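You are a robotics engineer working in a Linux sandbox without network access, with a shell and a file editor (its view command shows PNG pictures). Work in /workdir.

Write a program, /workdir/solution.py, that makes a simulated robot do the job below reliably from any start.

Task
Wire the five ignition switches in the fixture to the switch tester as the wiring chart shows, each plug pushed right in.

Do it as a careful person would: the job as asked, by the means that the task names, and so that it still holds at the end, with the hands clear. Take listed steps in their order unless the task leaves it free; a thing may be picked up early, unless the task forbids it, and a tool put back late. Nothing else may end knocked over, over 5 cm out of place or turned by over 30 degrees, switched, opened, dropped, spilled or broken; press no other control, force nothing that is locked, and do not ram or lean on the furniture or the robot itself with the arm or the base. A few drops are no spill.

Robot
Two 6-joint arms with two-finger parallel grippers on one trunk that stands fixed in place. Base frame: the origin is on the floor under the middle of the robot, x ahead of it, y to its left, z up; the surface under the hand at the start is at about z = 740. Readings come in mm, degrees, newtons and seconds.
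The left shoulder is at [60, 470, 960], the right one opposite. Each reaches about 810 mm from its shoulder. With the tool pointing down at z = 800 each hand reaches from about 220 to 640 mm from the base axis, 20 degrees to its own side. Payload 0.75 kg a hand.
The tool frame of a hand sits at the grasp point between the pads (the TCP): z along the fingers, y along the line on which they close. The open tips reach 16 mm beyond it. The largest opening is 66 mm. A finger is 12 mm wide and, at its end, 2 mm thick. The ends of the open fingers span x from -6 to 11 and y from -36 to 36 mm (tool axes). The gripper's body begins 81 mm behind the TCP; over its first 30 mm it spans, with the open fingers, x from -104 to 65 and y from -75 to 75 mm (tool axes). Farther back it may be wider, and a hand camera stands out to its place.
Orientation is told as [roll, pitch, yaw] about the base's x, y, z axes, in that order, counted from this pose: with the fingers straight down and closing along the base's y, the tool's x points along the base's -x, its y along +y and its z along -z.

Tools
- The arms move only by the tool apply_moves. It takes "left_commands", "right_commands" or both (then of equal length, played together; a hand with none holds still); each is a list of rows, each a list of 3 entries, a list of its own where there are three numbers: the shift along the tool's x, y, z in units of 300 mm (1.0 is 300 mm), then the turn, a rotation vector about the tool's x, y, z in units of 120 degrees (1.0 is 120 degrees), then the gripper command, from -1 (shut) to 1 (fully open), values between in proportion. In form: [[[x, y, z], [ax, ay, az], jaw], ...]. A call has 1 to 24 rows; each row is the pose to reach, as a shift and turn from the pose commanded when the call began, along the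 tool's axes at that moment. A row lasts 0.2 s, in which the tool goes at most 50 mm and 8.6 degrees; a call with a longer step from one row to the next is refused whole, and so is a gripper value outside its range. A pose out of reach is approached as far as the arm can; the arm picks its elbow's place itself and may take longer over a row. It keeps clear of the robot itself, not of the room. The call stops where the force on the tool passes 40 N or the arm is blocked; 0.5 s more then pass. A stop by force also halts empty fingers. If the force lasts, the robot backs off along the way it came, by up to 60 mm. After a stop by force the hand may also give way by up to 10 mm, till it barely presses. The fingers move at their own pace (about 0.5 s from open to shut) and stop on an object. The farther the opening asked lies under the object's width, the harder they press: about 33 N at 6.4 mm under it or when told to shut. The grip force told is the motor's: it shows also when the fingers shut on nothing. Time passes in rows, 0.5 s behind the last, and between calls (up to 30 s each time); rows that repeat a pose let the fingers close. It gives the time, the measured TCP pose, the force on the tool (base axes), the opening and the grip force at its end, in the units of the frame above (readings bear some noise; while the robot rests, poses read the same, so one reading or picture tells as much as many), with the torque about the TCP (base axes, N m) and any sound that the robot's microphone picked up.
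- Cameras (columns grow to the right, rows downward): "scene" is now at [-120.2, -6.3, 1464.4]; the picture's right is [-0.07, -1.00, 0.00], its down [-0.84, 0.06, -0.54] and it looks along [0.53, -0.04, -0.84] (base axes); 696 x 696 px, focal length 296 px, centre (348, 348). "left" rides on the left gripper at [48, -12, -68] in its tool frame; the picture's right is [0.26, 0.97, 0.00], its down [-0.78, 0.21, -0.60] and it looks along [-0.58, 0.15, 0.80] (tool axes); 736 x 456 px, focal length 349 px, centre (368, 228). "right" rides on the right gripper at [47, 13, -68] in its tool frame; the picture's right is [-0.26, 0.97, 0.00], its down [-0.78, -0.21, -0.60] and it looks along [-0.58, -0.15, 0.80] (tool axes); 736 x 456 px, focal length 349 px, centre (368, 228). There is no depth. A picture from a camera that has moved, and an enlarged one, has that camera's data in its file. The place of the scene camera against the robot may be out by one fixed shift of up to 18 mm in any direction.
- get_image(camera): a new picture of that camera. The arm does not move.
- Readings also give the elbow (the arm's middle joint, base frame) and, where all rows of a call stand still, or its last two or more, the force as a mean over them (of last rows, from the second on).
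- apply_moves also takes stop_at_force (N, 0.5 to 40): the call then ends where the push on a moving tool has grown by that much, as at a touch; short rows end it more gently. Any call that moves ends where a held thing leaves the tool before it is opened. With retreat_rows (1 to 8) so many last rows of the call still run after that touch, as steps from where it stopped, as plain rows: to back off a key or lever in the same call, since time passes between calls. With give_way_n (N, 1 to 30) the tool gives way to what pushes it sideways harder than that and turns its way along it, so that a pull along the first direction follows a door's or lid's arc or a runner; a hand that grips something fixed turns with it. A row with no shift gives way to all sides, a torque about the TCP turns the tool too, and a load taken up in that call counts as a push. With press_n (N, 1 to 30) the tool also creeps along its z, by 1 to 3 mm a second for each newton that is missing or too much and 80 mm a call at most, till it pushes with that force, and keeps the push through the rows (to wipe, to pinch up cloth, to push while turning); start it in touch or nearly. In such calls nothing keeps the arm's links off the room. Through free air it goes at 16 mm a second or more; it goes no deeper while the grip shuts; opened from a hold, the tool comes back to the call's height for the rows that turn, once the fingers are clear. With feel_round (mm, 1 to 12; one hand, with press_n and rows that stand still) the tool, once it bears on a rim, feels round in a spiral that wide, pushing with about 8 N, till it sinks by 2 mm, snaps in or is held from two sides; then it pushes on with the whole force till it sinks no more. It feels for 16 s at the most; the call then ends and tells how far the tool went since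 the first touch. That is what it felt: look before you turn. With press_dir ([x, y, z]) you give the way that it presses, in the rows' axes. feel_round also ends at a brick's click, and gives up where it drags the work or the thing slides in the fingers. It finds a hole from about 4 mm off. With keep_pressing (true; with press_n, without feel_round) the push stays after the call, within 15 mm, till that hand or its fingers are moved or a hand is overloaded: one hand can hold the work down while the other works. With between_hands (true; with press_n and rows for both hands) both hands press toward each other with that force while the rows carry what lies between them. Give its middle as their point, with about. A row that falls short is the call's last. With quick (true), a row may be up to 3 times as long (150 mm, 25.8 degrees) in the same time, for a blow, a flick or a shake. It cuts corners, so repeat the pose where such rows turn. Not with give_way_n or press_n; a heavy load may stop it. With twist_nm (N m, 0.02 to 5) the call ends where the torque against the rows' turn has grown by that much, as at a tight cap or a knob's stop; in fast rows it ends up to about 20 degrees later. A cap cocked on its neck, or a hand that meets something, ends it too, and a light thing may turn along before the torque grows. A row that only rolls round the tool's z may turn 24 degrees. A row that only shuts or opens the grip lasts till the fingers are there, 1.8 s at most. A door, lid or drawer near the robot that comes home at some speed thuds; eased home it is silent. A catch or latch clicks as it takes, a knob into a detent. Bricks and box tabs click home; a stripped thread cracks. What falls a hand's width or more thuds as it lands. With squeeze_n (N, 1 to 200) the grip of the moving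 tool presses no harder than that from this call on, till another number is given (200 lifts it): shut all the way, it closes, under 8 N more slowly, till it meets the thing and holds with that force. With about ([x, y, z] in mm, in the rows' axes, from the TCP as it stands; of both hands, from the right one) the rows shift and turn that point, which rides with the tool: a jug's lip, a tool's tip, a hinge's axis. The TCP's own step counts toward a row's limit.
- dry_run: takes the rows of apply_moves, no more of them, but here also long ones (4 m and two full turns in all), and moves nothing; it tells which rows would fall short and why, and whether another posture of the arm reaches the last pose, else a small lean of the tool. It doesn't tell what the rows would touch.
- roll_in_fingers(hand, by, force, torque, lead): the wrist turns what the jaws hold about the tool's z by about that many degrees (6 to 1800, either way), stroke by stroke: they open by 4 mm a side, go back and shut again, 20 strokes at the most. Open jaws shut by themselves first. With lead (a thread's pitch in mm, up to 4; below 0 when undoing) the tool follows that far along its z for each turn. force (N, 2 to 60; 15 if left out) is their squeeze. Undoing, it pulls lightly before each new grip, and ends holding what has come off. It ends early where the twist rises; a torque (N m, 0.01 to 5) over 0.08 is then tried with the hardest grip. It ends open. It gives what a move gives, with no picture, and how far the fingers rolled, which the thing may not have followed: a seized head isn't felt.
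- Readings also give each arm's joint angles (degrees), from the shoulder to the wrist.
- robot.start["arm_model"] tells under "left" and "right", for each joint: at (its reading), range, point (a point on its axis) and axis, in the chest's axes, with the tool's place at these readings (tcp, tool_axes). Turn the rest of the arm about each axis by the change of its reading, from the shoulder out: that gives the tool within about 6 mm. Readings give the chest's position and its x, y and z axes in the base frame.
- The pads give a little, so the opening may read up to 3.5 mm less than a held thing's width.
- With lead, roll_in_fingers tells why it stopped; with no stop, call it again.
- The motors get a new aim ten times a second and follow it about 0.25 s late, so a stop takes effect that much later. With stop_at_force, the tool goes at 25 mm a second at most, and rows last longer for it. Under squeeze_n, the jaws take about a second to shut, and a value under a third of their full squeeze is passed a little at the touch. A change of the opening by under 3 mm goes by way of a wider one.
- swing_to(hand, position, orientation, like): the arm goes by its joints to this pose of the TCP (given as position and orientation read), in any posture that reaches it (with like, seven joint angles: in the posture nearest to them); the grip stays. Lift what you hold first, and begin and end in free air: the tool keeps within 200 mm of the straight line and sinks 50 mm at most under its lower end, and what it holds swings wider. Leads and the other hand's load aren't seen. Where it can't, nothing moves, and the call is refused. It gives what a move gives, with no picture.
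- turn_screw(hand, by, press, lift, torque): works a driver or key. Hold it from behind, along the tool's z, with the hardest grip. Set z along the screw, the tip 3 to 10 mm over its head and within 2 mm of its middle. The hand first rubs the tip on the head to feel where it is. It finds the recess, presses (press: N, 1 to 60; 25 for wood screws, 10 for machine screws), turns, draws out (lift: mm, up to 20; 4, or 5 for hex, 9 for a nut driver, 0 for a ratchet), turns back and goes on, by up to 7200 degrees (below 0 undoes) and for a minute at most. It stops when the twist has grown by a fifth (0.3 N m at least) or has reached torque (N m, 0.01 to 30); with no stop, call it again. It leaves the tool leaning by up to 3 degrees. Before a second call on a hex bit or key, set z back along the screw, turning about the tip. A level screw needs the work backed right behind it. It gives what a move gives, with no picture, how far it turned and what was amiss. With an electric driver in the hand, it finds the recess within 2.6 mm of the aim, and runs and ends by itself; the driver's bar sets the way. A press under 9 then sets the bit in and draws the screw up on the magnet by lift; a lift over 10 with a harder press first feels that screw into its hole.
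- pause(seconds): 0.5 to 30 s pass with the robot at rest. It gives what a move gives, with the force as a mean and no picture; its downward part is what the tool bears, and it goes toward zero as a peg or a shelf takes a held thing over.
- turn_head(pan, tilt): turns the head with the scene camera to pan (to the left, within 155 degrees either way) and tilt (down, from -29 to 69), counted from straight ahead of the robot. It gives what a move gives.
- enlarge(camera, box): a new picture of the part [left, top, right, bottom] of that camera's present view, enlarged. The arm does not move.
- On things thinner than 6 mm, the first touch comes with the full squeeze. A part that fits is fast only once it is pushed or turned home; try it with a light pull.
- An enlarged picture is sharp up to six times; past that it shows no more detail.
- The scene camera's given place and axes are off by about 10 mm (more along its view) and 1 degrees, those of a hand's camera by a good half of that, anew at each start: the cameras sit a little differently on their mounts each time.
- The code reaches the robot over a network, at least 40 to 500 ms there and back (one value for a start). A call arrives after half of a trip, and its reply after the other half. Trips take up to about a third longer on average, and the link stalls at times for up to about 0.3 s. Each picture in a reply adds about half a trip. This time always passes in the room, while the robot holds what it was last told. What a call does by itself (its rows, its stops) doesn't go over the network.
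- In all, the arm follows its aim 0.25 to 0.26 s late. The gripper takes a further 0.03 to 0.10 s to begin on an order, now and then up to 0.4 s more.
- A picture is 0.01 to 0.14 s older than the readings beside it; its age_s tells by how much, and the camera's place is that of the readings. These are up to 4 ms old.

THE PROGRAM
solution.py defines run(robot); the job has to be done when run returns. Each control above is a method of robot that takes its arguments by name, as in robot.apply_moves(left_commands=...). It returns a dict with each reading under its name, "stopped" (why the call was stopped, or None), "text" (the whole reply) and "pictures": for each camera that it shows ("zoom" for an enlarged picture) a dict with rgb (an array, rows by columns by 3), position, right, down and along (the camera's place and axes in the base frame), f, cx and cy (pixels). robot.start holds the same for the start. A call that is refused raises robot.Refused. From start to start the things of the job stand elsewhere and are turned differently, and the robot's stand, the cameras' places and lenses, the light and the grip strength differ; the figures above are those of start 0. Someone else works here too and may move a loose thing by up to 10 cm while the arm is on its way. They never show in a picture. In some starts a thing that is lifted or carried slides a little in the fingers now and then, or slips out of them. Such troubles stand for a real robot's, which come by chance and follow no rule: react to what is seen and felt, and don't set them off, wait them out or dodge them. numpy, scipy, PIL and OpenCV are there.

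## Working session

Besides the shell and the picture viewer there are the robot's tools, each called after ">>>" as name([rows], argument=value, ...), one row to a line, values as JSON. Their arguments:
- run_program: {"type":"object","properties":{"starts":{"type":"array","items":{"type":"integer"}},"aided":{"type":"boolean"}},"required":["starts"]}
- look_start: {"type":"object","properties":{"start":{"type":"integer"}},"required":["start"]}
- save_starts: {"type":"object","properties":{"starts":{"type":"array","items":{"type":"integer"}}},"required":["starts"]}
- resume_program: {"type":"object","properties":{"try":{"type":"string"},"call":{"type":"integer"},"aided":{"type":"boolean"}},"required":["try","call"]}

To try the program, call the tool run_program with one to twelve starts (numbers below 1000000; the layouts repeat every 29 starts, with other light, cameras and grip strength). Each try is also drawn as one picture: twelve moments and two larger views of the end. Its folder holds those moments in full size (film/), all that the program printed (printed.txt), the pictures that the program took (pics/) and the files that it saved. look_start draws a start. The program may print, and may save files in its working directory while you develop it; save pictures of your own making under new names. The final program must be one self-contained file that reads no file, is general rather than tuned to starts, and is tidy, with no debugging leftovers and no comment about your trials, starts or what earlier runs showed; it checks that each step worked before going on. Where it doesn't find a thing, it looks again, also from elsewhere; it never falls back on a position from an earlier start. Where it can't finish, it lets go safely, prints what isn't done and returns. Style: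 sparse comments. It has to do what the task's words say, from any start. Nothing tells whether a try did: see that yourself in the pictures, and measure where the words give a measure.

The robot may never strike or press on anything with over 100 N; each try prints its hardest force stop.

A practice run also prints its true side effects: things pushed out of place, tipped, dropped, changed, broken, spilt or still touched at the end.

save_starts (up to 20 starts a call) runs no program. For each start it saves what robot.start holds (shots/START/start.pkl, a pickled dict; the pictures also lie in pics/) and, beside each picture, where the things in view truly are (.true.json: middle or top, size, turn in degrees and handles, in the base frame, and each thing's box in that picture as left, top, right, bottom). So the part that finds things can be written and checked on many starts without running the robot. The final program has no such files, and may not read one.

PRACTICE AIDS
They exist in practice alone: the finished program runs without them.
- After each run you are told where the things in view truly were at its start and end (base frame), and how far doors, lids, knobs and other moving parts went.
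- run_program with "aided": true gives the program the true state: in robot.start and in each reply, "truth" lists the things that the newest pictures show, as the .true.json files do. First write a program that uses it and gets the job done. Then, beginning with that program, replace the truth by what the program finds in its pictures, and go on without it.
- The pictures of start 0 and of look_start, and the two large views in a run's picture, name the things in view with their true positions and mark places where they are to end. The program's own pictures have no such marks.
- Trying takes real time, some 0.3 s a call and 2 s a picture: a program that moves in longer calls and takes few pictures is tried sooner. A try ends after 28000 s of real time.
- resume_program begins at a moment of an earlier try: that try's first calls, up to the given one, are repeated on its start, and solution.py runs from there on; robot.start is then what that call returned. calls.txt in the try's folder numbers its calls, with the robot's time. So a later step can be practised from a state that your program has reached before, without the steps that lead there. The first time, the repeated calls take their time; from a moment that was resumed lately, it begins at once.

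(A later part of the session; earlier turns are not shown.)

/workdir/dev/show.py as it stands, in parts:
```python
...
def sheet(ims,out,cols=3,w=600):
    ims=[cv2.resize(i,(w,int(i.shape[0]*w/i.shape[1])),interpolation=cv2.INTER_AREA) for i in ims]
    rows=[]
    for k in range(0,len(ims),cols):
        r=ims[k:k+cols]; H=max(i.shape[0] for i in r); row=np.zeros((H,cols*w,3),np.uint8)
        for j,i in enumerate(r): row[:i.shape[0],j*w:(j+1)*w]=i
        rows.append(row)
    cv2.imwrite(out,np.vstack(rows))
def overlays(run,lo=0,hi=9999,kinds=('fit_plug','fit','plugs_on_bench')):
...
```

```bash
cd /workdir; cat dev/parts/e_arm.py dev/parts/f_survey.py
```

```text
# ---------------------------------------------------------------- arms

JOINTS = [0, 1, 3, 4, 5, 6]
# A joint moves only once its command is this many degrees past the middle of its dead band.
FRICTION = np.array([0.28, 0.78, 0.3, 0.2, 0.2, 0.28])
SAG = np.array([0.0, -0.3, 0.0, 0.0, 0.0, 0.0])
OPEN = 66.0


class Arm:
    """One arm. Its poses are true ones: the readings plus a bias for each joint and a local offset."""

    def __init__(self, robot, side):
        self.robot, self.side = robot, side
        self.sign = 1 if side == "left" else -1
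        start, model = robot.start, robot.start["arm_model"][side]
        chest = pose(start["chest position"], Rotation.from_matrix(np.array(start["chest axes"]).T).as_matrix())
        self.zero, self.range = np.array(model["at"])[JOINTS], np.array(model["range"])[JOINTS]
        self.axes = unit(np.array(model["axis"])[JOINTS]) @ chest[:3, :3].T
        self.pivots = place(chest, np.array(model["point"])[JOINTS])
        self.rest = chest @ pose(model["tcp"], Rotation.from_matrix(np.array(model["tool_axes"]).T).as_matrix())
        self.bias, self.offset = np.zeros(6), np.zeros(3)
        self.opening = OPEN
        self.sounds = []
        self.take_readings(start)
        self.aim = self.joints.copy()
        picture = start["pictures"][side]
        self.mount = inv(self.reading) @ camera_pose(picture)
        self.tint = bench_tint(picture)

    def forward(self, joints):
        """The tool's pose, and the Jacobian (mm and degrees for each degree)."""
        frame, axes, pivots = np.eye(4), [], []
        for axis, pivot, angle in zip(self.axes, self.pivots, joints - self.zero):
            axes.append(frame[:3, :3] @ axis)
            pivots.append(place(frame, pivot))
            rotation = turn(axis * angle)
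            frame = frame @ pose(pivot - rotation @ pivot, rotation)
        frame = frame @ self.rest
        return frame, np.r_[np.radians(np.cross(axes, frame[:3, 3] - np.array(pivots))).T, np.array(axes).T]

    def inverse(self, goal, joints):
        """Joint angles near the given ones for a pose; None where there are none."""
        weight = np.array([1, 1, 1, 3.0, 3, 3])
        for _ in range(40):
            frame, jacobian = self.forward(joints)
            error = np.r_[goal[:3, 3] - frame[:3, 3], angles(goal[:3, :3] @ frame[:3, :3].T)] * weight
            if norm(error) < 0.01:
                return joints
            jacobian = jacobian * weight[:, None]
            step = np.linalg.solve(jacobian.T @ jacobian + 1e-3 * np.eye(6), jacobian.T @ error)
            joints = joints + step * min(1.0, 20 / np.abs(step).max())
        return None

    def solve(self, goal):
        """Joint angles for a true pose, with the elbow up and the wrist bent down; None if out of reach."""
        goal = shifted(goal, -self.offset)
        reach = goal[:3, 3] - 200 * goal[:3, 2] - self.pivots[1]
        waist = -self.sign * np.degrees(np.arctan2(reach[1], reach[0]))
        seed = np.array([waist, 30, 90, 0, 60, 0.0])
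        seed[5] = -angles(self.forward(seed)[0][:3, :3].T @ goal[:3, :3]) @ self.rest[:3, :3].T @ -self.axes[5]
        joints = self.inverse(goal, seed)
        if joints is None:
            return None
        joints = (joints - self.bias + 180) % 360 - 180
        return joints if joints[4] > 0 else None

    def room_to_spare(self, goal):
        """Degrees between a pose and the nearest joint limit or straight wrist or elbow."""
        joints = self.solve(goal)
        if joints is None:
            return -99.0
        return min((joints - self.range[:, 0]).min(), (self.range[:, 1] - joints).min(), joints[4] - 14, joints[2] - 20)

    @property
    def tool(self):
        return shifted(self.forward(self.joints + self.bias)[0], self.offset)

    def locate(self, seen, known):
        """Takes note that a point seen in the tool frame lies at a known place."""
        self.offset = self.offset + known - place(self.tool, seen)

    def take_readings(self, reply):
        side = self.side
        rotation = Rotation.from_euler("xyz", reply[side + "_orientation"], degrees=True).as_matrix() @ DOWN
        self.reading = pose(reply[side + "_position"], rotation)
        rounded = np.array(reply[side + "_joint angles"])[JOINTS]
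        exact = self.inverse(self.reading, rounded)
        self.joints = rounded if exact is None else exact
        self.gap = reply[side + "_finger_gap"]
        self.force = np.array(reply[side + "_contact_force"])
        self.sounds += [line for line in reply["text"].splitlines() if line.startswith("heard")]

    def heard(self, sound):
        return any(sound in line for line in self.sounds)

    def play(self, aims, opening=None):
        """Commands a series of joint aims. Opening is in mm; 0 grips."""
        self.opening = self.opening if opening is None else opening
        jaw = float(np.clip(2 * self.opening / OPEN - 1, -1, 1))
        frames = [self.forward(aim)[0] for aim in [self.aim, *aims]]
        steps = [inv(a) @ b for a, b in zip(frames, frames[1:])]
        counts = [int(max(norm(step[:3, 3]) / 47, norm(angles(step[:3, :3])) / 8.2)) + 1 for step in steps]
        aims = [a + (b - a) * (k + 1) / count for a, b, count in zip([self.aim, *aims], aims, counts)
                for k in range(count)]
        for first in range(0, len(aims), 24):
            part = aims[first:first + 24]
            back = inv(self.forward(self.aim)[0])
            steps = [back @ self.forward(aim)[0] for aim in part]
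            rows = [[(step[:3, 3] / 300).tolist(), (angles(step[:3, :3]) / 120).tolist(), jaw] for step in steps]
            reply = self.robot.apply_moves(**{self.side + "_commands": rows})
            self.take_readings(reply)
            self.aim = part[-1]
            if reply["stopped"] or "out of reach" in reply["text"]:
                self.aim = self.joints.copy()
                raise Trouble(f"the {self.side} arm was stopped: {reply['stopped'] or 'out of reach'}")

    def path(self, start, goal, pace):
        """Joint angles that take the TCP straight from one set of them to another."""
        first, last = self.forward(start)[0], self.forward(goal)[0]
        count = int(np.ceil(max(norm(last[:3, 3] - first[:3, 3]) / pace, 0.01,
                                norm(angles(first[:3, :3].T @ last[:3, :3])) / 7.5, abs(goal[5] - start[5]) / 9)))
        path = []
        for part in np.arange(1, count + 1) / count:
            blend = start + part * (goal - start)
            wanted = pose(first[:3, 3] + part * (last[:3, 3] - first[:3, 3]), self.forward(blend)[0][:3, :3])
            joints = self.inverse(wanted, blend)
            path.append(blend if joints is None or np.abs(joints - blend).max() > 25 else joints)
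        return path

    def move(self, *goals, opening=None, pace=35.0, hold=1, free=True):
        """Goes through poses, leading each joint by what its friction will hold back.

        Where the move ends in free air, the joints' lag also shows how the command has drifted.
        """
        path = [self.joints]
        for goal in goals:
            joints = self.solve(goal)
            if joints is None:
                raise Trouble(f"the {self.side} arm can't reach that far")
            path += self.path(path[-1], joints, pace)
        at, lead, aims = self.joints, self.aim - self.joints - SAG, []
        for joints in path[1:]:
            goes = np.abs(joints - at) > 0.07
            lead = np.where(goes, np.sign(joints - at) * FRICTION, lead)
            at = np.where(goes, joints, at)
            aims.append(joints + SAG + lead)
        self.play(aims + aims[-1:] * hold, opening)
        if free:
            lag = self.aim - self.joints - SAG
            slid = np.ptp(path, axis=0) > 0.4
            self.aim = self.aim + 0.5 * (np.where(slid, lead, lag.clip(-FRICTION, FRICTION)) - lag)

    def relax(self):
        """Takes the push off whatever the hand bears on."""
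        self.play([self.joints + SAG + 0.5 * (self.aim - self.joints - SAG).clip(-FRICTION, FRICTION)] * 2)

    def set_opening(self, opening):
        self.play([self.aim] * 3, opening)

    def look(self, around=None, half_height=0):
        """A picture from the hand; enlarged round a point of the tool frame if one is given."""
        if around is None:
            picture = self.robot.get_image(camera=self.side)["pictures"][self.side]
        else:
            whole = self.robot.start["pictures"][self.side]
            size = np.array(whole["rgb"].shape[1::-1])
            local = place(inv(self.mount), around)
            half = size / size[1] * half_height
            middle = np.clip([whole["cx"], whole["cy"]] + whole["f"] * local[:2] / local[2], half, size - half)
            box = np.r_[middle - half, middle + half].round().astype(int).tolist()
            picture = self.robot.enlarge(camera=self.side, box=box)["pictures"]["zoom"]
        return View(picture, self.mount, self.tint, self.gap)

    def calibrate(self, picture=None):
        """Finds how the camera sits on its mount from where the open fingers show."""
        view = self.look() if picture is None else View(picture, self.mount, self.tint)
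        fingers = find_fingers(view, OPEN)
        if fingers is not None:
            self.mount = inv(fingers) @ self.mount
        return fingers is not None


# ---------------------------------------------------------------- the workplace

TILT = 27.0
BIAS_SPREAD = np.array([0.8, 0.7, 0.7, 3.5, 3.0, 2.5])


def tool_rotation(yaw=0.0, tilt=TILT, lean=0.0):
    """Fingers down, tilted toward the heading yaw, and leant about that heading."""
    return turn(yaw * Z) @ turn(lean * X) @ turn(-tilt * Y) @ DOWN


def park(arm):
    arm.move(pose([290, 430 * arm.sign, 1000], tool_rotation(0, 10)), pace=45, hold=0)


class Bench:
    """Where the boxes stand and how the scene camera and the arms err, from all that was seen so far."""

    def __init__(self, robot, arms):
        self.robot, self.arms = robot, arms
        self.picture = robot.start["pictures"]["scene"]
        self.tint = bench_tint(self.picture)
        self.correction = np.eye(4)
        self.panels, self.chart, self.views, self.leads = [], None, [], {}
        self.scene_sightings, self.hand_sightings = [], []

    def look(self, centre, radius):
        whole = View(self.picture, camera_pose(self.picture) @ self.correction, self.tint)
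        size = whole.grey.shape[0]
        half = min(size / 2, radius * whole.scale(np.array(centre, float)))
        middle = np.clip(whole.project(centre), half, size - half)
        box = np.r_[middle - half, middle + half].round().astype(int).tolist()
        picture = self.robot.enlarge(camera="scene", box=box)["pictures"]["zoom"]
        return View(picture, camera_pose(picture) @ self.correction, self.tint)

    def find_panels(self, ahead, radius):
        """Finds the fixture, with its light labels, and the tester, with its dark ones."""
        spots, found = [], {}
        for y in (230, 0, -230):
            view = self.look([ahead, y, SOCKET_Z], radius)
            spots += [spot for spot in view.on_level(find_rings(view), SOCKET_Z)
                      if all(norm(spot - other) > 10 for other in spots)]
        for frame, length in socket_rows(np.array(spots)):
            view, panel = self.look(frame[:3, 3] + 10 * Z, 150), Panel(frame)
            start = shifted(frame, (frame[:3, 3] - view.eye) * (200 / length - 1))
            seen, agree = panel.fit(view, start, start, [30, 30, 30, 1.5, 0.01, 1.5], labels=False)
            if len(agree) > 180:
                panel.learn(view, seen)
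                found[panel.light] = panel, (view, view.camera.copy(), view.project(place(seen, SOCKETS)))
        if len(found) == 2:
            self.panels, self.scene_sightings = zip(found[False], found[True])
            self.adjust()
        return len(found) == 2

    def adjust(self):
        """Fits the scene camera's error, the boxes' places and the joints' biases to all sightings."""
        def apply(x):
            self.correction = pose(x[:3], turn(x[3:6]))
            for panel, part in zip(self.panels, x[6:12].reshape(2, 3)):
                panel.frame = pose([*part[:2], SOCKET_Z], turn(part[2] * Z))
            for arm, bias in zip(self.arms, x[12:].reshape(2, 6)):
                arm.bias = bias.copy()

        def misfit(x):
            apply(x)
            errors = [x[:3] / 14, x[3:6] / 0.8, x[12:] / np.tile(BIAS_SPREAD, 2)]
            for panel, (view, camera, pixels) in zip(self.panels, self.scene_sightings):
                view.camera = camera @ self.correction
                errors.append((view.project(place(panel.frame, SOCKETS)) - pixels).ravel() / 0.7)
            for arm, joints, panel, seen, point, doubt in self.hand_sightings:
                face = arm.forward(joints + arm.bias)[0] @ seen
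                errors += [(place(face, point) - place(panel.frame, point)) / 1.5,
                           np.degrees(face[:3, 1] - panel.frame[:3, 1]) / doubt]
            return np.concatenate(errors)

        start = np.concatenate([self.correction[:3, 3], angles(self.correction[:3, :3])]
                               + [[*panel.frame[:2, 3], heading(panel.frame)] for panel in self.panels]
                               + [arm.bias for arm in self.arms])
        apply(least_squares(misfit, start, method="lm").x)

    def sight(self, arm, panel, view, reach, learn=True):
        """Finds a face in a hand's view and corrects that arm by it. Returns the face in the tool frame."""
        prior = inv(arm.tool) @ panel.frame
        start = panel.search(view, prior, reach) if reach else prior
        spread = [30, 30, 30, 4, 0.05, 4] if learn else [1.5, 4, 4, 0.2, 0.05, 0.1]
        seen, agree = panel.fit(view, start, prior, spread, place(inv(prior), np.zeros(3)))
        if len(agree) < max(50, 0.55 * panel.in_sight(view, seen)):
            return None
        point = agree.mean(0)
        if learn:
            self.hand_sightings.append((arm, arm.joints, panel, seen, point, 0.3 + 15 / (agree[:, 1].std() + 1)))
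            self.adjust()
        arm.locate(place(seen, point), place(panel.frame, point))
        return seen

    def inspect(self, arm, panel):
        """Looks at a face from several sides, which shows how that arm's joints err."""
        found = 0
        for back, aside, height, yaw, tilt in ((125, 0, 125, 0, 32), (110, -40, 115, 35, 15), (115, 70, 85, -25, 42),
                                               (150, 30, 140, 0, 25), (150, -30, 150, 15, 30), (110, 0, 150, 0, 15)):
            goal = panel.frame @ pose([-back, aside * arm.sign, height], tool_rotation(yaw * arm.sign, tilt))
            if found < 3 and arm.room_to_spare(goal) > 3:
                arm.move(goal, opening=10)
                found += self.sight(arm, panel, arm.look(), 60) is not None
        arm.offset = np.zeros(3)
        park(arm)
        if not found:
            raise Trouble(f"the {arm.side} camera did not find the sockets")

    def survey(self):
        if not any(self.find_panels(*region) for region in ((500, 175), (560, 190), (440, 190), (520, 240))):
            raise Trouble("the fixture and the tester were not found")
        middle = np.mean([panel.frame[:3, 3] for panel in self.panels], 0)
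        for aside, radius in ((0, 270), (0, 380), (120, 280), (-120, 280), (0, 320)):
            self.chart = self.chart or read_chart(self.look(middle + [190, aside, 150], radius), *self.panels)
        if not self.chart:
            raise Trouble("the chart could not be read")
        for panel in self.panels:
            self.inspect(self.arm_for(panel), panel)

    def arm_for(self, panel):
        return self.arms[int(panel.frame[1, 3] < np.mean([other.frame[1, 3] for other in self.panels]))]

    def overview(self):
        """Maps the leads on the bench. Returns, for each colour, its lying plugs as (score, pose), best first."""
        self.views = [self.look([380, y, TABLE], 330) for y in (250, -250)]
        bare = np.ones(CELLS.shape[:2], bool)
        for panel in self.panels:
            local = place(inv(panel.frame), CELLS)
            bare &= (local[..., 0] < 0) | (np.abs(local[..., 1]) > 140 + 0.5 * local[..., 0])
        plugs = {}
        for colour in COLOURS:
            maps = [sample(view.likeness(colour), view.project(CELLS)) * view.sees(CELLS) * bare for view in self.views]
            self.leads[colour] = np.maximum(*maps)
            parts, _ = ndimage.label(ndimage.maximum_filter(self.leads[colour] > 0.4, 11))
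            lengths = [0] + [max(side.stop - side.start for side in box) for box in ndimage.find_objects(parts)]
            long_enough = (CELL * np.array(lengths) > 130)[parts]
            found = [plug for view, like in zip(self.views, maps) for plug in plugs_on_bench(view, colour, like, long_enough)]
            plugs[colour] = []
            for score, plug in sorted(found, key=lambda item: -item[0]):
                known = [other for _, other in plugs[colour]] + self.plugged(colour)
                if score > 0.55 and all(norm(self.views[0].project(plug[:3, 3]) - self.views[0].project(other[:3, 3])) > 22
                                        for other in known):
                    plugs[colour].append((score, plug))
        return plugs

    def plugged(self, colour):
        return [panel.seat(index) for panel, index in zip(self.panels, self.chart[colour]) if index in panel.taken]

    def clutter(self, colour):
        """A map over CELLS of all leads but one."""
        return np.max([like for other, like in self.leads.items() if other != colour], 0)


def on_map(values, points):
    cells = (points[..., :2] - CELLS[0, 0, :2]) / CELL
    return ndimage.map_coordinates(values, [cells[..., 0], cells[..., 1]], order=1)
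```

```bash
cd /workdir; cat dev/parts/g_grasp.py dev/parts/h_job.py dev/hooks.py dev/show.py solution.py
```

```text
# ---------------------------------------------------------------- picking up

# Where a well held plug lies in the tool frame.
WELL_HELD = pose([4.5, 0, 13.5], tool_rotation().T)


def box_points(low, high, step=12.0):
    return grid(*(np.linspace(a, b, int((b - a) / step) + 2) for a, b in zip(low, high)))


def finger_points(opening, ups):
    return np.array([[x, side * (opening / 2 + thick), 16 - up] for up in ups for side in (-1, 1)
                     for x in (-3 - 0.36 * up, 10.5 + 0.2 * up) for thick in (0, 2.5 + 0.43 * min(up, 48))])


HAND = np.concatenate([box_points((-24, -76, -112), (24, 76, -78)), box_points((-104, -25, -150), (-20, 25, -95), 25),
                       box_points((24, -26, -100), (66, 26, -63), 20), box_points((-35, -35, -210), (35, 35, -112), 35)])


def clearance(bench, tool, opening):
    """The least distance from the hand to the boxes and to the plugs that are in them."""
    points = place(tool, np.r_[HAND, finger_points(opening, range(0, 91, 10))])
    least = np.inf
    for panel in bench.panels:
        boxes = ([((0, -135, -60), (90, 135, 35)), ((22, -116, 0), (68, 116, 74))] if panel.light
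                 else [((0, -135, -60), (90, 135, 75))])
        boxes += [(SOCKETS[index] - [42, 7, 7], SOCKETS[index] + [0, 7, 7]) for index in panel.taken]
        local = place(inv(panel.frame), points)
        for low, high in boxes:
            beyond = np.maximum(np.subtract(low, local), local - high)
            least = min(least, (norm(beyond.clip(0), axis=1) + beyond.max(1).clip(None, 0)).min())
    return least


def grasp_pose(plug, yaw, tilt, lean, opening):
    """The tool's pose round a lying plug, with the fingertips just off the bench."""
    rotation = tool_rotation(heading(plug) + yaw, tilt, lean)
    tool = pose(plug[:3, 3] - rotation @ WELL_HELD[:3, 3], rotation)
    spare = place(tool, finger_points(opening, [0]))[:, 2].min() - (TABLE + 0.5)
    return tool @ pose([0, 0, -spare / rotation[2, 2]])


def plan_grasp(bench, arm, colour, plug):
    """The plainest grasp that the arm reaches and that keeps clear of the boxes: (cost, pose, opening)."""
    options = sorted((abs(yaw) / 10 + abs(yaw) ** 2 / 400 + abs(lean) / 5 + abs(tilt - TILT) / 3, yaw, tilt, lean)
                     for yaw in range(-30, 31, 6) for tilt in (TILT, TILT - 6, TILT + 7) for lean in range(-36, 37, 6))
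    best = (np.inf, None, None)
    for cost, yaw, tilt, lean in options:
        if cost >= best[0]:
            break
        opening = 23 + 0.15 * (abs(yaw) + abs(lean))
        tool = grasp_pose(plug, yaw, tilt, lean, opening)
        room = clearance(bench, tool, opening)
        cost += 0.6 * max(0, 12 - room) + 2 * max(0, 5 - room)
        if cost < best[0]:
            spare = min(arm.room_to_spare(shifted(tool, up * Z)) for up in (0, 70))
            cost += 0.5 * max(0, 8 - spare)
            if spare > 2 and cost < best[0]:
                best = (cost, tool, opening)
    return best


def find_lying(arm, colour, plug, reach):
    """Looks for a lying plug near where it is expected. Returns its pose in the tool frame, or None."""
    back = inv(arm.tool)
    view = arm.look()
    steps = np.arange(-1, 1.01, 1 / 14) * reach
    frames = [back @ plug @ pose([0, 0, up], turn(yaw * Z)) for yaw in (-24, -12, 0, 12, 24) for up in (-9, 0, 9)]
    score, frame = search_plug(view, colour, frames, grid(steps, steps, [0]) @ back[:3, :3].T)
    frame, found = fit_plug(view, colour, frame, frame, [8, 8, 8, 4, 1.5, 10])
    note(f'  lying {score:.2f} {found:.0f}', place(arm.tool, frame[:3, 3]) - plug[:3, 3], angles(plug[:3, :3].T @ (arm.tool @ frame)[:3, :3]))
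    return frame if score > 0.5 and found > 35 else None


def find_held(arm, colour, expected):
    """The pose of the plug in the fingers."""
    if arm.gap < 8:
        raise Trouble(f"the {colour} plug is not in the fingers")
    view = arm.look(expected[:3, 3], 90)
    steps = np.arange(-6, 6.1, 1.0)
    frames = [expected @ pose(rotation=turn([0, pitch, 0])) for pitch in range(-18, 19, 6)]
    score, frame = search_plug(view, colour, frames, grid(steps, [-1, 0, 1], steps))
    square = pose(expected[:3, 3], turn(angles(frame[:3, :3] @ WELL_HELD[:3, :3].T) * Y) @ WELL_HELD[:3, :3])
    frame, found = fit_plug(view, colour, frame, square, [5, 1, 5, 0.5, 10, 0.5])
    note(f'  held {score:.2f} {found:.0f}', frame[:3, 3], angles(WELL_HELD[:3, :3].T @ frame[:3, :3]), 'gap', arm.gap)
    if found < 25:
        raise Trouble(f"the {colour} plug was not seen in the fingers")
    return frame


def pick(bench, arm, colour, plug):
    """Picks a plug up and returns its pose in the tool frame."""
    arm.offset = np.zeros(3)
    for back, up, reach in ((40, 60, 35), (8, 26, 12)):
        _, tool, opening = plan_grasp(bench, arm, colour, plug)
        if tool is None:
            raise Trouble(f"the {arm.side} hand can't get at the {colour} plug")
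        hover = shifted(tool, up * Z - back * plug[:3, 0])
        way = [shifted(hover, 70 * Z)] if arm.tool[2, 3] > 900 else []
        arm.move(*way, hover, opening=opening, pace=45 if way else 20)
        seen = find_lying(arm, colour, plug, reach)
        if seen is None:
            raise Trouble(f"the {colour} plug is not where it was")
        arm.locate(seen[:3, 3], plug[:3, 3])
        plug = pose(plug[:3, 3], turn(heading(arm.tool @ seen) * Z))
    cost, tool, opening = plan_grasp(bench, arm, colour, plug)
    arm.move(shifted(tool, 16 * Z), shifted(tool, 9 * Z), pace=10)
    arm.move(tool, pace=5, free=False)
    note('  grasp cost', round(cost, 1), 'clear', round(clearance(bench, tool, opening)), angles(plug[:3, :3].T @ tool[:3, :3] @ WELL_HELD[:3, :3]), 'err', (arm.tool - tool)[:3, 3] @ plug[:3, :3], arm.force)
    arm.set_opening(0)
    expected = pose(place(inv(arm.tool), plug[:3, 3]) * [1, 0, 1], WELL_HELD[:3, :3])
    away = -X * max(0, 30 - clearance(bench, tool, opening))
    arm.move(shifted(tool, 45 * Z + away), pace=20)
    return find_held(arm, colour, expected)


def put_down(bench, arm, colour, held):
    """Lays the held plug on a bare patch in front of the boxes."""
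    here = arm.tool @ held
    face = min(panel.frame[0, 3] for panel in bench.panels)
    busy = ndimage.uniform_filter(bench.clutter(colour), 25)
    spots = grid(np.arange(face - 210, face - 109, 10), here[1, 3] + arm.sign * np.arange(-70, 31, 10), [LYING + 1.5])
    costs = 3000 * on_map(busy, spots) + norm(spots - here[:3, 3], axis=1)
    for spot, yaw in itertools.product(spots[np.argsort(costs)], (60, 80, 30)):
        tool = pose(rotation=tool_rotation(yaw * arm.sign))
        tool = shifted(tool, spot - place(tool, held[:3, 3]))
        if min(arm.room_to_spare(shifted(tool, up * Z)) for up in (0, 60)) > 5 and clearance(bench, tool, 30) > 25:
            arm.move(shifted(arm.tool, [-25, 0, 15]), shifted(tool, 55 * Z), shifted(tool, 15 * Z), pace=30)
            arm.move(tool, pace=6, free=False)
            break
    arm.set_opening(30)


# ---------------------------------------------------------------- plugging in

PIN = PIN_TIP - BODY[0]


def check_hold(arm, colour, held):
    """Raises Trouble unless the plug lies square and far enough forward in the fingers."""
    ahead, _, up = place(inv(WELL_HELD), held[:3, 3])
    pitch = angles(WELL_HELD[:3, :3].T @ held[:3, :3])[1]
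    if not (10 < arm.gap < 13.5 and -4.5 < ahead < 7 and -4.5 < up and -14 < pitch < 16):
        raise Trouble(f"the {colour} plug lies badly in the fingers")


class Insertion:
    """Brings a held plug to its socket and pushes it home."""

    def __init__(self, bench, arm, colour, held, panel, index):
        self.bench, self.arm, self.colour, self.held, self.panel, self.index = bench, arm, colour, held, panel, index
        self.lean = 0

        def cost(lean):
            self.lean = lean
            spare = min(arm.room_to_spare(self.tool_for(*where)) for where in ((-18, 0), (20, 0), (35, 75)))
            return abs(lean) / 6 + max(0, 12 - spare)

        self.lean = min(range(-36, 37, 6), key=cost)

    def tool_for(self, short, up=0.0, aside=0.0):
        """The tool's pose with the pin's tip on the socket's axis, that far short of home."""
        pitch = angles(WELL_HELD[:3, :3].T @ self.held[:3, :3])[1]
        rotation = self.panel.frame[:3, :3] @ tool_rotation(0, np.clip(TILT + pitch, 19, 38), self.lean)
        tip = place(self.panel.seat(self.index, short, aside, up), PIN_TIP * X)
        return pose(tip - rotation @ place(self.held, PIN_TIP * X), rotation)

    def miss(self):
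        """The pin's tip against its home, in the panel's axes."""
        return place(inv(self.panel.seat(self.index)) @ self.arm.tool @ self.held, PIN_TIP * X) - PIN_TIP * X

    def sight(self, reach, learn=False):
        view = self.arm.look()
        view.held = self.held
        before = self.miss()
        seen = self.bench.sight(self.arm, self.panel, view, reach, learn)
        note('  sight', seen is not None, before, '->', self.miss())
        return seen is not None

    def approach(self):
        arm = self.arm
        arm.offset = np.zeros(3)
        way = [shifted(arm.tool, [-20, 0, 45])]
        for short, up, aside in ((35, 75, 0), (55, 90, -25 * arm.sign), (45, 60, 25 * arm.sign)):
            arm.move(*way, self.tool_for(short, up, aside))
            way = []
            if self.sight(20, learn=True):
                return
        raise Trouble("the sockets were not seen from the hand")

    def aim(self):
        """Stops just short of the socket, having come at it from behind so that no joint has slack left."""
        arm = self.arm
        arm.move(self.tool_for(PIN + 22), self.tool_for(PIN + 10), pace=15)
        self.held = find_held(arm, self.colour, self.held)
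        check_hold(arm, self.colour, self.held)
        self.sight(6)
        for short in (6.0, 4.0, 2.5):
            arm.move(self.tool_for(PIN + short), pace=4)
            note('  aim', self.miss())
            if norm(self.miss()[1:]) < 1.0:
                break
        return norm(self.miss()[1:]) < 2.0

    def push(self):
        """Feels for the hole lightly, then pushes till the plug snaps in."""
        arm = self.arm
        arm.sounds = []
        arm.move(self.tool_for(0), pace=4, free=False)
        note('  probe', self.miss(), arm.force)
        if self.miss()[0] < -6:
            return False
        for beyond in (12, 18, 24):
            arm.move(self.tool_for(-beyond), pace=5, free=False)
            note('  push', beyond, self.miss(), arm.force, arm.sounds)
            if arm.heard("snap") or self.miss()[0] < -4:
                break
        arm.relax()
        return arm.heard("snap")

    def run(self):
        self.approach()
        for _ in range(6):
            if self.aim() and self.push():
                self.panel.taken.add(self.index)
                self.arm.set_opening(26)
                return
        raise Trouble(f"the {self.colour} plug did not go in")


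def withdraw(arm):
    tool = arm.tool
    arm.move(shifted(tool, 25 * Z - 15 * tool[:3, 2]), shifted(tool, [-45, 0, max(40, 900 - tool[2, 3])]), hold=0)
    park(arm)


def next_plug(bench, plugs, failures):
    """The plug to do next, as (colour, side, pose). Leads near the boxes come before wired ones can cover them."""
    options = []
    for colour, sockets in bench.chart.items():
        sides = [side for side, panel in enumerate(bench.panels) if sockets[side] not in panel.taken]
        lying = [plug for _, plug in plugs[colour][:len(sides)]]
        if len(sides) == 2 and len(lying) < 2:
            continue
        lying.sort(key=lambda plug: plug[1, 3] * np.sign(bench.panels[1].frame[1, 3] - bench.panels[0].frame[1, 3]))
        for side, plug in zip(sides, lying):
            panel = bench.panels[side]
            room = min(place(inv(panel.frame), other[:3, 3])[0] * -1 for other in lying)
            drag = max(norm(panel.seat(sockets[side], 60)[:3, 3] - other[:3, 3]) for other in lying)
            options.append((200 * failures[colour] - 300 * (len(sides) == 1) + room + drag / 20, colour, side, plug))
    return min(options, key=lambda option: option[0])[1:] if options else None


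def wire(bench):
    failures = dict.fromkeys(COLOURS, 0)
    for _ in range(24):
        if all(len(panel.taken) == 5 for panel in bench.panels):
            break
        choice = next_plug(bench, bench.overview(), failures)
        if choice is None:
            continue
        colour, side, plug = choice
        panel, index = bench.panels[side], bench.chart[colour][side]
        arm, held = bench.arm_for(panel), WELL_HELD
        note(colour, arm.side, plug[:3, 3], round(heading(plug)))
        try:
            held = pick(bench, arm, colour, plug)
            check_hold(arm, colour, held)
            Insertion(bench, arm, colour, held, panel, index).run()
        except Trouble as trouble:
            note('TROUBLE', trouble)
            failures[colour] += 1
            if arm.opening == 0 and arm.gap > 3:
                put_down(bench, arm, colour, held)
        withdraw(arm)


def run(robot):
    arms = [Arm(robot, side) for side in ("left", "right")]
    for arm in arms:
        arm.calibrate(robot.start["pictures"][arm.side])
        park(arm)
    bench = Bench(robot, arms)
    bench.survey()
    wire(bench)
    note('END', [panel.taken for panel in bench.panels])
    for panel in bench.panels:
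        bench.look(panel.frame[:3, 3], 150)
import sys,pickle,time,numpy as np
import main as M
LOG=[]; N=[2]; T=[0.]
def slim(v):
    if isinstance(v,M.View): return dict(view=v.tag,camera=v.camera.copy(),tint=v.tint,gap=v.gap,held=v.held,f=v.f,c=v.centre)
    if isinstance(v,M.Panel): return dict(panel={k:(set(x) if isinstance(x,set) else x) for k,x in v.__dict__.items() if k!='labels'})
    if callable(v) or (isinstance(v,np.ndarray) and v.size>5000): return None
    return v
def wrap(owner,name):
    f=getattr(owner,name)
    def g(*a,**k):
        args=[slim(x) for x in a]; r=f(*a,**k); LOG.append((name,args,{n:slim(x) for n,x in k.items()},r,T[0])); return r
    setattr(owner,name,g)
oi=M.View.__init__
def init(self,picture,*a,**k): oi(self,picture,*a,**k); self.tag=picture.get('tag')
M.View.__init__=init
for n in ('fit_plug','plugs_on_bench','read_chart','find_rings','find_fingers'): wrap(M,n)
wrap(M.Panel,'fit')
op=M.Arm.play
def play(self,aims,*a,**k):
    try: op(self,aims,*a,**k)
    finally: LOG.append(('play',[self.side],{},dict(aim=np.array(aims[-1]),joints=self.joints.copy(),force=self.force,tool=self.tool,gap=self.gap,J=self.forward(self.joints)[1]),T[0]))
M.Arm.play=play
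class Spy:
    def __init__(s,r): s.r=r; s.start=r.start; s.Refused=r.Refused; s.n=0; s.last=r.start
    def __getattr__(s,name):
        f=getattr(s.r,name)
        def g(**k):
            r=f(**k); s.n+=1; s.last=r; T[0]=r.get('time',T[0])
            for p in r.get('pictures',{}).values(): N[0]+=1; p['tag']=N[0]
            LOG.append(('call',name,k,{a:b for a,b in r.items() if a!='pictures'},s.n))
            if 'time' in r:
                extra=[l for l in r['text'].split('\n') if not any(l.startswith(x) for x in ('time','left_','right_','chest','head')) and 'joints allow' not in l and 'stops so far' not in l and 'heard: snap'!=l]
                if extra or r['stopped']: print('   !! call',s.n,'t',r['time'],r['stopped'],extra)
            return r
        return g
def save():
    pickle.dump(LOG,open('log.pkl','wb'))
np.set_printoptions(precision=1,suppress=True,linewidth=200)

def note(*a): print(f'[{N[0]}]',*a)
M.note=note
import sys,pickle,glob,cv2,numpy as np
import main as M
from main import *
def load(run):
    D=glob.glob(f'/workdir/runs/{run}*')[0]; L=pickle.load(open(D+'/log.pkl','rb')); pics=sorted(glob.glob(D+'/pics/*.png')); return D,L,pics
def mkview(d,pics):
    rgb=cv2.imread(pics[d['view']])[...,::-1]; v=View(dict(rgb=rgb,f=d['f'],cx=d['c'][0],cy=d['c'][1]),d['camera'],d['tint'],d['gap']); v.name=pics[d['view']].split('/')[-1][:-4]; return v
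def mkpanel(d):
    p=Panel(np.eye(4)); p.__dict__.update(d['panel']); return p
def canvas(v,gamma=0.8): return np.ascontiguousarray((255*(v.rgb[...,::-1]/255)**gamma).astype(np.uint8))
def dots(im,v,P,col,r=0):
    for u in v.project(P).reshape(-1,2):
        if np.all(np.abs(u)<5000): cv2.circle(im,(int(u[0]),int(u[1])),r,col,-1)
def drawplug(im,v,fr,col=(255,0,255),r=1):
    P=plug_outline(place(inv(fr),v.eye),1.0)[0]; dots(im,v,place(fr,P),col,r); dots(im,v,place(fr,[[23,0,0]]),(0,255,255),r+1)
def fin(im,v,txt=''):
    if v.gap is not None or im.shape[0]==456: im=np.ascontiguousarray(im[::-1,::-1])
    cv2.putText(im,v.name+' '+txt,(4,18),0,0.6,(255,0,255),2); return im
def sheet(ims,out,cols=3,w=600):
    ims=[cv2.resize(i,(w,int(i.shape[0]*w/i.shape[1])),interpolation=cv2.INTER_AREA) for i in ims]
    rows=[]
    for k in range(0,len(ims),cols):
        r=ims[k:k+cols]; H=max(i.shape[0] for i in r); row=np.zeros((H,cols*w,3),np.uint8)
        for j,i in enumerate(r): row[:i.shape[0],j*w:(j+1)*w]=i
        rows.append(row)
    cv2.imwrite(out,np.vstack(rows))
def overlays(run,lo=0,hi=9999,kinds=('fit_plug','fit','plugs_on_bench')):
    D,L,pics=load(run); ims={}
    for name,a,k,r,t in L:
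        if name not in kinds: continue
        d=a[1] if name=='fit' else a[0]
        if d['view'] is None or not lo<=int(pics[d['view']].split('/')[-1].split('_')[0])<=hi: continue
        if d['view'] not in ims: v=mkview(d,pics); ims[d['view']]=[canvas(v),v,'']
        e=ims[d['view']]; im,v=e[:2]
        if name=='fit_plug': drawplug(im,v,r[0]); e[2]+=f' P{r[1]:.0f}'
        if name=='fit': dots(im,v,place(r[0],r[1]),(0,0,255)); e[2]+=f' S{len(r[1])}'
        if name=='plugs_on_bench':
            for sc,fr in r:
                u=v.project(place(fr,[[0,0,0],[35,0,0]])).astype(int); cv2.arrowedLine(im,tuple(u[0]),tuple(u[1]),(255,0,255),1); cv2.putText(im,f'{a[1][0]}{sc:.2f}',tuple(u[0]+[-10,-12]),0,0.5,(0,0,0),1)
    return [fin(*e) for e in ims.values()]
def truth(start):
    import json
    T=json.load(open(f'/workdir/shots/{start%29}/pics/000_scene.true.json'))['things']
    out={}
    for x in T:
        if x['name'] in ('switch fixture','switch tester'):
            h=(x['yaw']+180)%180-90; R=turn(h*Z); out[x['name'].split()[1]]=pose(np.r_[x['centre'][:2],780]-45*R[:,0],R)
    out['plugs']={c:[np.array(x['centre']) for x in T if x['name']==c+' plug'] for c in COLOURS}
    return out
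def reading(r,side): return pose(r[side+'_position'],Rotation.from_euler('xyz',r[side+'_orientation'],degrees=True).as_matrix()@DOWN)
if __name__=='__main__':
    a=sys.argv; ims=overlays(a[1],int(a[2]),int(a[3]),*([a[6].split(',')] if len(a)>6 else []))
    sheet(ims,'/workdir/view/a.png',int(a[4]) if len(a)>4 else 3,int(a[5]) if len(a)>5 else 600); print(len(ims))
import sys; sys.path.insert(0,'/workdir/dev')
import hooks, traceback
import main as M
def run(robot):
    sys.stdout=open('log.txt','w')
    try: M.run(hooks.Spy(robot))
    except Exception: traceback.print_exc(file=sys.stdout)
    hooks.save(); sys.stdout.close(); sys.stdout=sys.__stdout__
```

```bash
cd /workdir; cat runs/011_start1/log.txt | cut -c1-220; echo; echo =======; grep -v 'aim\|sight\|lying\|held' runs/011_start4/log.txt | cut -c1-200
```

```text
[16] white left [460.  243.5 746.5] 76
[17]   lying 0.87 60 [-1.7 -1.1 -1.4] [1.  1.5 5. ]
[18]   lying 1.00 61 [-0.3  0.7 -0.3] [1.8 0.7 0.2]
[18]   grasp cost 3.3 clear 12 [-12.    0.6  -6. ] err [ 1.2 -0.5  3. ] [-7.3  5.3  9.1]
[19]   held 0.92 35 [ 5.1  1.2 21.2] [ 1.1 -4.2 -0.1] gap 12.4
[19] TROUBLE the white plug lies badly in the fingers
[21] blue left [444.5 316.5 746.5] 88
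[22]   lying 0.93 64 [-1.4  4.3 -4.2] [0.  0.8 3.3]
[23]   lying 1.00 60 [-0.4 -2.5  2. ] [-1.4  0.6 -0.4]
[23]   grasp cost 2.4 clear 12 [-12.   0.   0.] err [0.8 0.3 0.5] [ 1.1 -1.4  5.3]
[24]   held 0.98 42 [ 3.7  0.5 14.1] [-1.   0.2 -0.5] gap 12.0
[25]   sight True [-38.6   1.5  70. ] -> [-38.    1.9  70.2]
[26]   held 0.96 40 [ 3.8  0.5 14. ] [-0.8 -0.2 -0.1] gap 11.9
[27]   sight True [-19.9   4.5  -2.9] -> [-19.1   4.5  -2.9]
[27]   aim [-16.9   2.3  -1.4]
[27]   aim [-14.7  -0.   -0.9]
[27]   probe [-3.7  0.3 -1.4] [-12.4  11.    5. ]
[27]   push 12 [ 3.3  0.5 -1.6] [-19.3  15.3   9.3] ['heard: snap']
[29] blue right [ 469.  -267.   746.5] -104
[30]   lying 0.95 60 [ 0.9 -0.6 -1.8] [-0.   1.2  3.2]
[31]   lying 1.00 64 [-0.2  0.4  1. ] [0.6 1.7 0. ]
[31]   grasp cost 1.2 clear 12 [ 6. -0.  0.] err [ 1.3 -1.2  1.4] [-11.2  -5.4   8.5]
[32]   held 0.99 45 [ 5.2 -0.5 13.2] [-0.7 -0.2  0.5] gap 12.5
[33]   sight True [-35.1   1.9  77.6] -> [-35.3   0.6  76.4]
[34]   held 1.00 50 [ 5.2 -0.5 13.3] [-0.  -0.1 -0.1] gap 12.4
[35]   sight True [-22.9  -3.1  -3.9] -> [-23.1  -2.7  -4.4]
[35]   aim [-18.6  -1.   -2.7]
[35]   aim [-15.3  -0.5  -1.8]
[35]   aim [-14.2  -0.5  -1.6]
[35]   probe [-3.3 -0.2 -1.6] [-12.6  -5.4   5.3]
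[35]   push 12 [ 3.2 -0.3 -2.8] [-24.4  -7.8  12.4] ['heard: snap']
[37] red right [ 418.5 -271.   746.5] -68
[38]   lying 1.00 64 [ 1.5 -3.2 -2.7] [ 1.1  0.8 -1. ]
[39]   lying 1.00 64 [-0.4  0.5  0.7] [-0.5 -0.6 -0.1]
[39]   grasp cost 0.0 clear 58 [0. 0. 0.] err [1.1 0.7 1.8] [-4.5 -2.5  8.6]
[40]   held 0.99 45 [ 5.7 -0.4 12.2] [-0.5 -0.4 -0.6] gap 11.8
[41]   sight True [-36.9  -3.1  68.3] -> [-37.9  -3.2  67.7]
[42]   held 0.99 46 [ 5.7 -0.4 12.4] [-0.1 -0.4 -0.8] gap 11.8
[43]   sight True [-21.   -0.7  -4.3] -> [-21.2  -0.5  -4.2]
[43]   aim [-16.7   0.6  -1.2]
[43]   aim [-13.9  -0.9  -1. ]
[43]   aim [-12.7  -0.8  -1.2]
[43]   probe [-3.8  0.  -1.8] [-12.2  -8.6   5.1]
[43]   push 12 [ 3.6  0.3 -1.8] [-19.4 -13.9   6.8] ['heard: snap']
[45] red left [390.5 262.5 746.5] 68
[46]   lying 0.98 64 [-0.5  4.5 -4.8] [-1.5 -0.2  2.6]
[47]   lying 1.00 62 [-1.  -0.2  0.1] [-0.  -0.6  0.1]
[47]   grasp cost 0.0 clear 63 [-0.  0.  0.] err [0.2 0.9 3.7] [-10.9   5.8  13.9]
[48]   held 0.97 34 [ 3.3  2.1 16.3] [ 0.2 -7.   1.2] gap 12.3
[49]   sight True [-37.7   0.6  74.5] -> [-37.    0.   74.7]
[50]   held 0.98 49 [ 5.3  0.7 12.2] [-0.4 -2.   0.6] gap 12.3
[51]   sight True [-26.6   0.2  -3.3] -> [-26.    0.3  -3.6]
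[51]   aim [-15.   -2.4   1.8]
[51]   aim [-14.3   3.   -2. ]
[51]   aim [-12.3   2.2  -0.9]
[52]   held 0.94 50 [ 5.5  0.6 11.9] [-0.8 -1.9  0.3] gap 12.3
[53]   sight True [-20.8   2.2  -2.3] -> [-20.6   2.4  -2.2]
[53]   aim [-16.5   0.5  -0.7]
[53]   probe [-3.7  0.6 -1.6] [-10.2   4.8   4.7]
[53]   push 12 [ 3.5  0.9 -2.1] [-18.7   7.8   8.5] ['heard: snap']
[55] green right [ 339.5 -373.5  746.5] -84
[56]   lying 0.99 62 [-1.5 -2.1 -3.2] [-0.3  1.1 -0.8]
[57]   lying 1.00 58 [-0.1  1.1  1.5] [-3.5  0.7 -0.7]
[57]   grasp cost 0.0 clear 107 [0. 0. 0.] err [ 0.5 -0.3  1.4] [-6.5 -2.8 10.7]
[58]   held 0.99 38 [ 4.  -0.7 13.4] [-0.2 -1.6  0.7] gap 12.2
[59]   sight True [-37.7  -1.5  65.2] -> [-37.7  -1.9  64.6]
[60]   held 1.00 46 [ 4.3 -0.6 13. ] [ 0.1 -0.6 -0.1] gap 12.2
[61]   sight True [-23.4  -3.5  -2.8] -> [-23.3  -3.1  -3.2]
[61]   aim [-16.2  -0.3  -1.5]
[61]   aim [-14.2  -1.6  -0.6]
[61]   aim [-13.4  -1.4  -2. ]
[62]   held 1.00 48 [ 4.3 -0.6 13. ] [ 0.2 -1.   0. ] gap 12.2
[63]   sight True [-20.9  -0.5  -0.4] -> [-20.8  -0.6  -0.3]
[63]   aim [-16.    0.6  -0.2]
[63]   probe [-3.1 -0.4 -1.5] [-13.   -5.5   4.6]
[63]   push 12 [ 4.1 -0.2 -2.4] [-22.3 -10.3  10.8] ['heard: snap']
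[65] green left [287.  176.5 746.5] 92
[66]   lying 1.00 57 [-1.5  5.8 -6.5] [-0.1 -1.  -0.3]
[67]   lying 1.00 52 [-0.1 -2.6  2.2] [ 0.8 -1.6  0.4]
[67]   grasp cost 0.0 clear 126 [ 0.  0. -0.] err [ 1.  -0.5  2.1] [-0.4 -1.9  8.2]
[68]   held 0.96 34 [ 4.3  2.3 16. ] [ 0.3 -4.4  0.1] gap 12.0
[69]   sight True [-36.2   4.4  69.7] -> [-35.6   4.5  69.7]
[70]   held 1.00 38 [ 6.1  0.8 12.7] [-0.7  0.1 -0.8] gap 12.0
[71]   sight True [-25.    2.1  -1.6] -> [-24.6   1.8  -1.2]
[71]   aim [-16.2  -2.8   0.6]
[71]   aim [-13.9   0.1  -0.5]
[71]   probe [-4.1  0.7 -2. ] [-9.   7.7  3.4]
[71]   push 12 [ 4.2  0.6 -2.6] [-13.9   9.6   8.5] ['heard: snap']
[73] white left [410.5 250.  746.5] 80
[74]   lying 0.92 54 [-1.2  2.6 -3.8] [-0.6 -0.6  1.2]
[75]   lying 0.98 48 [-0.7 -0.1  0.4] [ 0.3 -1.  -0.4]
[75]   grasp cost 0.0 clear 33 [-0.  0.  0.] err [0.6 0.4 1.7] [-5.8  5.   7.6]
[76]   held 0.90 34 [ 5.5  0.6 12.5] [ 0.  -0.3 -0.5] gap 12.0
[77]   sight True [-38.2   2.1  68.2] -> [-38.3   2.4  68.3]
[78]   held 0.99 38 [ 3.2  2.5 17.2] [  0.6 -11.5   1.2] gap 12.0
[79]   sight True [-15.7   7.2  -3. ] -> [-15.7   7.   -2.9]
[79]   aim [-15.8   1.5  -2.2]
[79]   aim [-13.8  -0.8  -0.9]
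[79]   aim [-13.8  -0.4  -0.9]
[79]   probe [-3.1 -2.2 -1.5] [-11.7  12.5   1.1]
[79]   push 12 [-2.5 -8.6 -5.3] [-18.9  15.9   3.3] []
[79]   push 18 [ -2.3 -13.4  -7.4] [-21.3  17.3   3. ] []
[79]   push 24 [ -1.9 -19.3  -7.4] [-23.4  17.2   3.7] []
[80]   held 0.99 32 [ 4.6  1.4 14.9] [ 0.  -9.1  0.3] gap 12.0
[81]   sight True [-21.   -1.4  -0.1] -> [-20.8  -1.5  -0.2]
[81]   aim [-15.9  -1.5  -0.4]
[81]   aim [-13.4  -1.   -0.1]
[81]   aim [-14.3   1.5  -0. ]
[81]   probe [-3.3  0.4 -3.8] [-0.5 -2.1  3.5]
[81]   push 12 [-2.4 -0.  -4.5] [-25.8  23.7  10.2] []
   !! call 227 t 369.8 stopped in row 6 (left hand): the force on the tool passed its limit at 40 N (the readings are from after the stop); the commanded pose is now the measured one ['stopped in row 6 (left hand): the f
[81] TROUBLE the left arm was stopped: stopped in row 6 (left hand): the force on the tool passed its limit at 40 N (the readings are from after the stop); the commanded pose is now the measured one
[83] white right [ 346.5 -270.5  746.5] -108
[84]   lying 0.93 56 [-2.6 -2.2 -3.6] [ 2.  -1.2 -1.8]
[85]   lying 0.95 58 [0.7 2.  2.3] [ 0.3 -2.2  0.3]
[85]   grasp cost 0.0 clear 77 [-0.  0.  0.] err [ 1.1 -0.3  0.6] [-0.9  0.9  6.2]
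[86]   held 0.90 35 [ 3.9 -1.3 14. ] [-0.4 -1.8 -1.3] gap 11.9
[87]   sight True [-37.   -0.8  69.8] -> [-37.5  -0.9  69.6]
[88]   held 0.96 48 [ 5.6 -0.3 11.7] [ 0.4 -1.3 -0.1] gap 11.8
[89]   sight True [-24.4  -1.9  -1.2] -> [-24.7  -1.7  -1.6]
[89]   aim [-15.9  -0.3  -1.2]
[89]   aim [-15.1   0.4  -0.3]
[89]   probe [-4.4  0.1 -1.2] [-10.8  -6.2   5.7]
[89]   push 12 [ 3.1  0.6 -2.4] [-22.8 -13.9  12.1] ['heard: snap']
[91] white left [275.    5.  746.5] -84
[92]   lying 0.92 62 [ 1.4 -3.7 -1.5] [-13.4  -4.4  -3.5]
[93]   lying 0.95 55 [-0.8  1.3  1.4] [-13.5  -4.3  -1. ]
[93]   grasp cost 0.9 clear 140 [ 0. -0. -6.] err [-0.9 -1.7 -0.9] [-3.4  5.9  3.6]
[94]   held 0.88 44 [ 3.1  0.7 11.7] [ 0.2 -4.6 -2. ] gap 12.0
[95]   sight True [-34.7   0.6  70.9] -> [-34.7   0.6  71. ]
[96]   held 0.99 50 [ 4.   0.6 10.7] [ 0.5 -4.6 -1.7] gap 11.9
[97]   sight True [-22.3   2.6  -0.3] -> [-22.    2.8  -0.6]
[97]   aim [-16.5  -0.4  -1. ]
[97]   aim [-13.5  -2.    0.5]
[97]   aim [-12.3   0.8  -0.5]
[97]   probe [-3.8  0.3 -2. ] [-12.5  13.3   4.4]
[97]   push 12 [ 3.1 -0.2 -2.3] [-18.4  16.9   6.1] ['heard: snap']
[125] END [{0, 2, 3, 4}, {1, 2, 3, 4}]

=======
[17] yellow left [458.  267.  746.5] 88
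[19]   grasp cost 2.4 clear 12 [-12.   0.  -0.] err [1.8 0.2 0.1] [-1.9  0.8  4.3]
[23]   probe [-4.3  0.6 -0.7] [-11.7   6.3   5.6]
[23]   push 12 [ 2.4  1.  -3.5] [-20.4   8.2   8.8] ['heard: snap']
[25] yellow right [ 419.  -244.   746.5] -92
[27]   grasp cost 0.0 clear 41 [-0.  0.  0.] err [0.2 0.6 1.2] [ 2.1 -0.6  6.2]
[31]   probe [-5.8  0.1 -0.9] [-11.6 -11.5   2.9]
[31]   push 12 [ 0.2  1.  -3.8] [-20.6 -18.    8.2] []
[31]   push 18 [ 2.1  1.3 -5.8] [-27.6 -22.4  11.8] ['heard: snap']
[33] blue left [397.5 355.5 746.5] 92
[35]   grasp cost 0.0 clear 43 [-0. -0.  0.] err [0.9 1.1 1.9] [-2.8  2.7  8.2]
[39]   probe [-7.9  0.1 -2.3] [-15.8  10.1   6.8]
[41]   probe [-4.2  1.4 -1.5] [-13.3  11.    5.2]
[41]   push 12 [ 2.3  1.6 -3.4] [-21.8  15.9   9.8] ['heard: snap']
[43] blue right [ 452.  -210.   746.5] -68
[45]   grasp cost 0.0 clear 34 [-0.  0. -0.] err [ 0.3 -0.5  0.8] [-5.1 -4.9  6.2]
[49]   probe [-4.1 -0.4 -1.2] [-9.  -4.1  4.8]
[49]   push 12 [ 3.  -0.4 -2.5] [-21.9  -9.9  11.5] ['heard: snap']
[51] red right [ 259.5 -326.5  746.5] -88
[53]   grasp cost 0.0 clear 170 [-0.  0.  0.] err [-0.3  0.1  1.2] [ 0.2 -0.3  7.8]
[57]   probe [-4.8  0.1 -1.5] [-10.6  -7.5   4.9]
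[57]   push 12 [ 2.2  0.4 -2.4] [-22.2 -16.7  10.3] ['heard: snap']
[59] red left [375.  190.5 746.5] 56
[61]   grasp cost 0.0 clear 80 [ 0.  0. -0.] err [1.3 0.8 2.2] [-4.3  7.2  7.3]
[65]   probe [-3.9  1.6 -1.1] [-11.    3.7   6.9]
[65]   push 12 [ 3.3  2.1 -2.9] [-20.5   8.   11. ] ['heard: snap']
[67] white left [360.5 321.  746.5] 88
[69]   grasp cost 0.0 clear 55 [-0.  0. -0.] err [0.7 0.1 0.8] [ 1.2 -1.   6.8]
[70] TROUBLE the white plug was not seen in the fingers
[72] green left [302.  296.  746.5] 92
[74]   grasp cost 0.0 clear 108 [-0.  0. -0.] err [ 1.6 -0.   1. ] [-3.3  5.7 10.3]
[78]   probe [-3.1  1.8 -1.3] [-9.4  5.6  4.6]
[78]   push 12 [ 4.   2.2 -3.4] [-21.5  13.1   9.1] ['heard: snap']
[80] green right [ 315.5 -240.5  746.5] -88
[82]   grasp cost 0.0 clear 116 [ 0. -0. -0.] err [0.8 0.1 1.4] [-4.  -5.2  8.9]
[86]   probe [-4.2  0.1 -1.3] [-11.3  -6.1   4.7]
[86]   push 12 [ 2.4 -0.3 -2.6] [-24.4 -13.2  12.7] ['heard: snap']
[88] white left [356.5 324.5 746.5] 60
[90]   grasp cost 0.0 clear 83 [0. 0. 0.] err [1.  1.2 0.9] [-5.2  2.6  6.8]
[94]   probe [-5.9 -1.4 -4.4] [-12.1  10.6   1.8]
[94]   push 12 [ -5.6  -8.1 -10.4] [-17.1  10.8   3.5] []
[96]   probe [-6.1 -2.3 -3.2] [-13.4  10.1   2.3]
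[98]   probe [-3.7  2.6 -1.4] [-12.1  11.4   4.4]
[98]   push 12 [ 1.1  2.5 -2.3] [-18.1  14.9   7.4] []
[98]   push 18 [ 5.7  2.  -4.1] [-22.6  16.6   8.4] ['heard: snap']
[100] white right [ 371.  -218.   746.5] -40
[102]   grasp cost 0.0 clear 102 [-0.  0.  0.] err [-0.4  1.5  0.6] [0.4 1.9 3.4]
[106]   probe [-4.9  0.2 -0.8] [-12.1  -9.    5. ]
[106]   push 12 [ 2.5  0.5 -1.8] [-20.3 -13.2   9.2] ['heard: snap']
[106] END [{0, 1, 2, 3, 4}, {0, 1, 2, 3, 4}]
```

```bash
cd /workdir; ls runs/011_start0/pics/*.png | sed -n '14,30p'; cd dev; python show.py 011_start0 0 9999 2 900 plugs_on_bench >/dev/null; python - <<'EOF'
from show import *
ims=overlays('011_start0',0,9999,['plugs_on_bench'])
print(len(ims))
sheet(ims[:4],'/workdir/view/a.png',2,800)
EOF
```

```text
runs/011_start0/pics/025_right.png
runs/011_start0/pics/028_right.png
runs/011_start0/pics/031_zoom.png
runs/011_start0/pics/032_zoom.png
runs/011_start0/pics/035_left.png
runs/011_start0/pics/037_left.png
runs/011_start0/pics/043_zoom.png
runs/011_start0/pics/051_zoom.png
runs/011_start0/pics/052_zoom.png
runs/011_start0/pics/055_left.png
runs/011_start0/pics/057_left.png
runs/011_start0/pics/063_zoom.png
runs/011_start0/pics/066_left.png
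runs/011_start0/pics/068_zoom.png
runs/011_start0/pics/076_zoom.png
runs/011_start0/pics/077_zoom.png
runs/011_start0/pics/080_left.png
48
```

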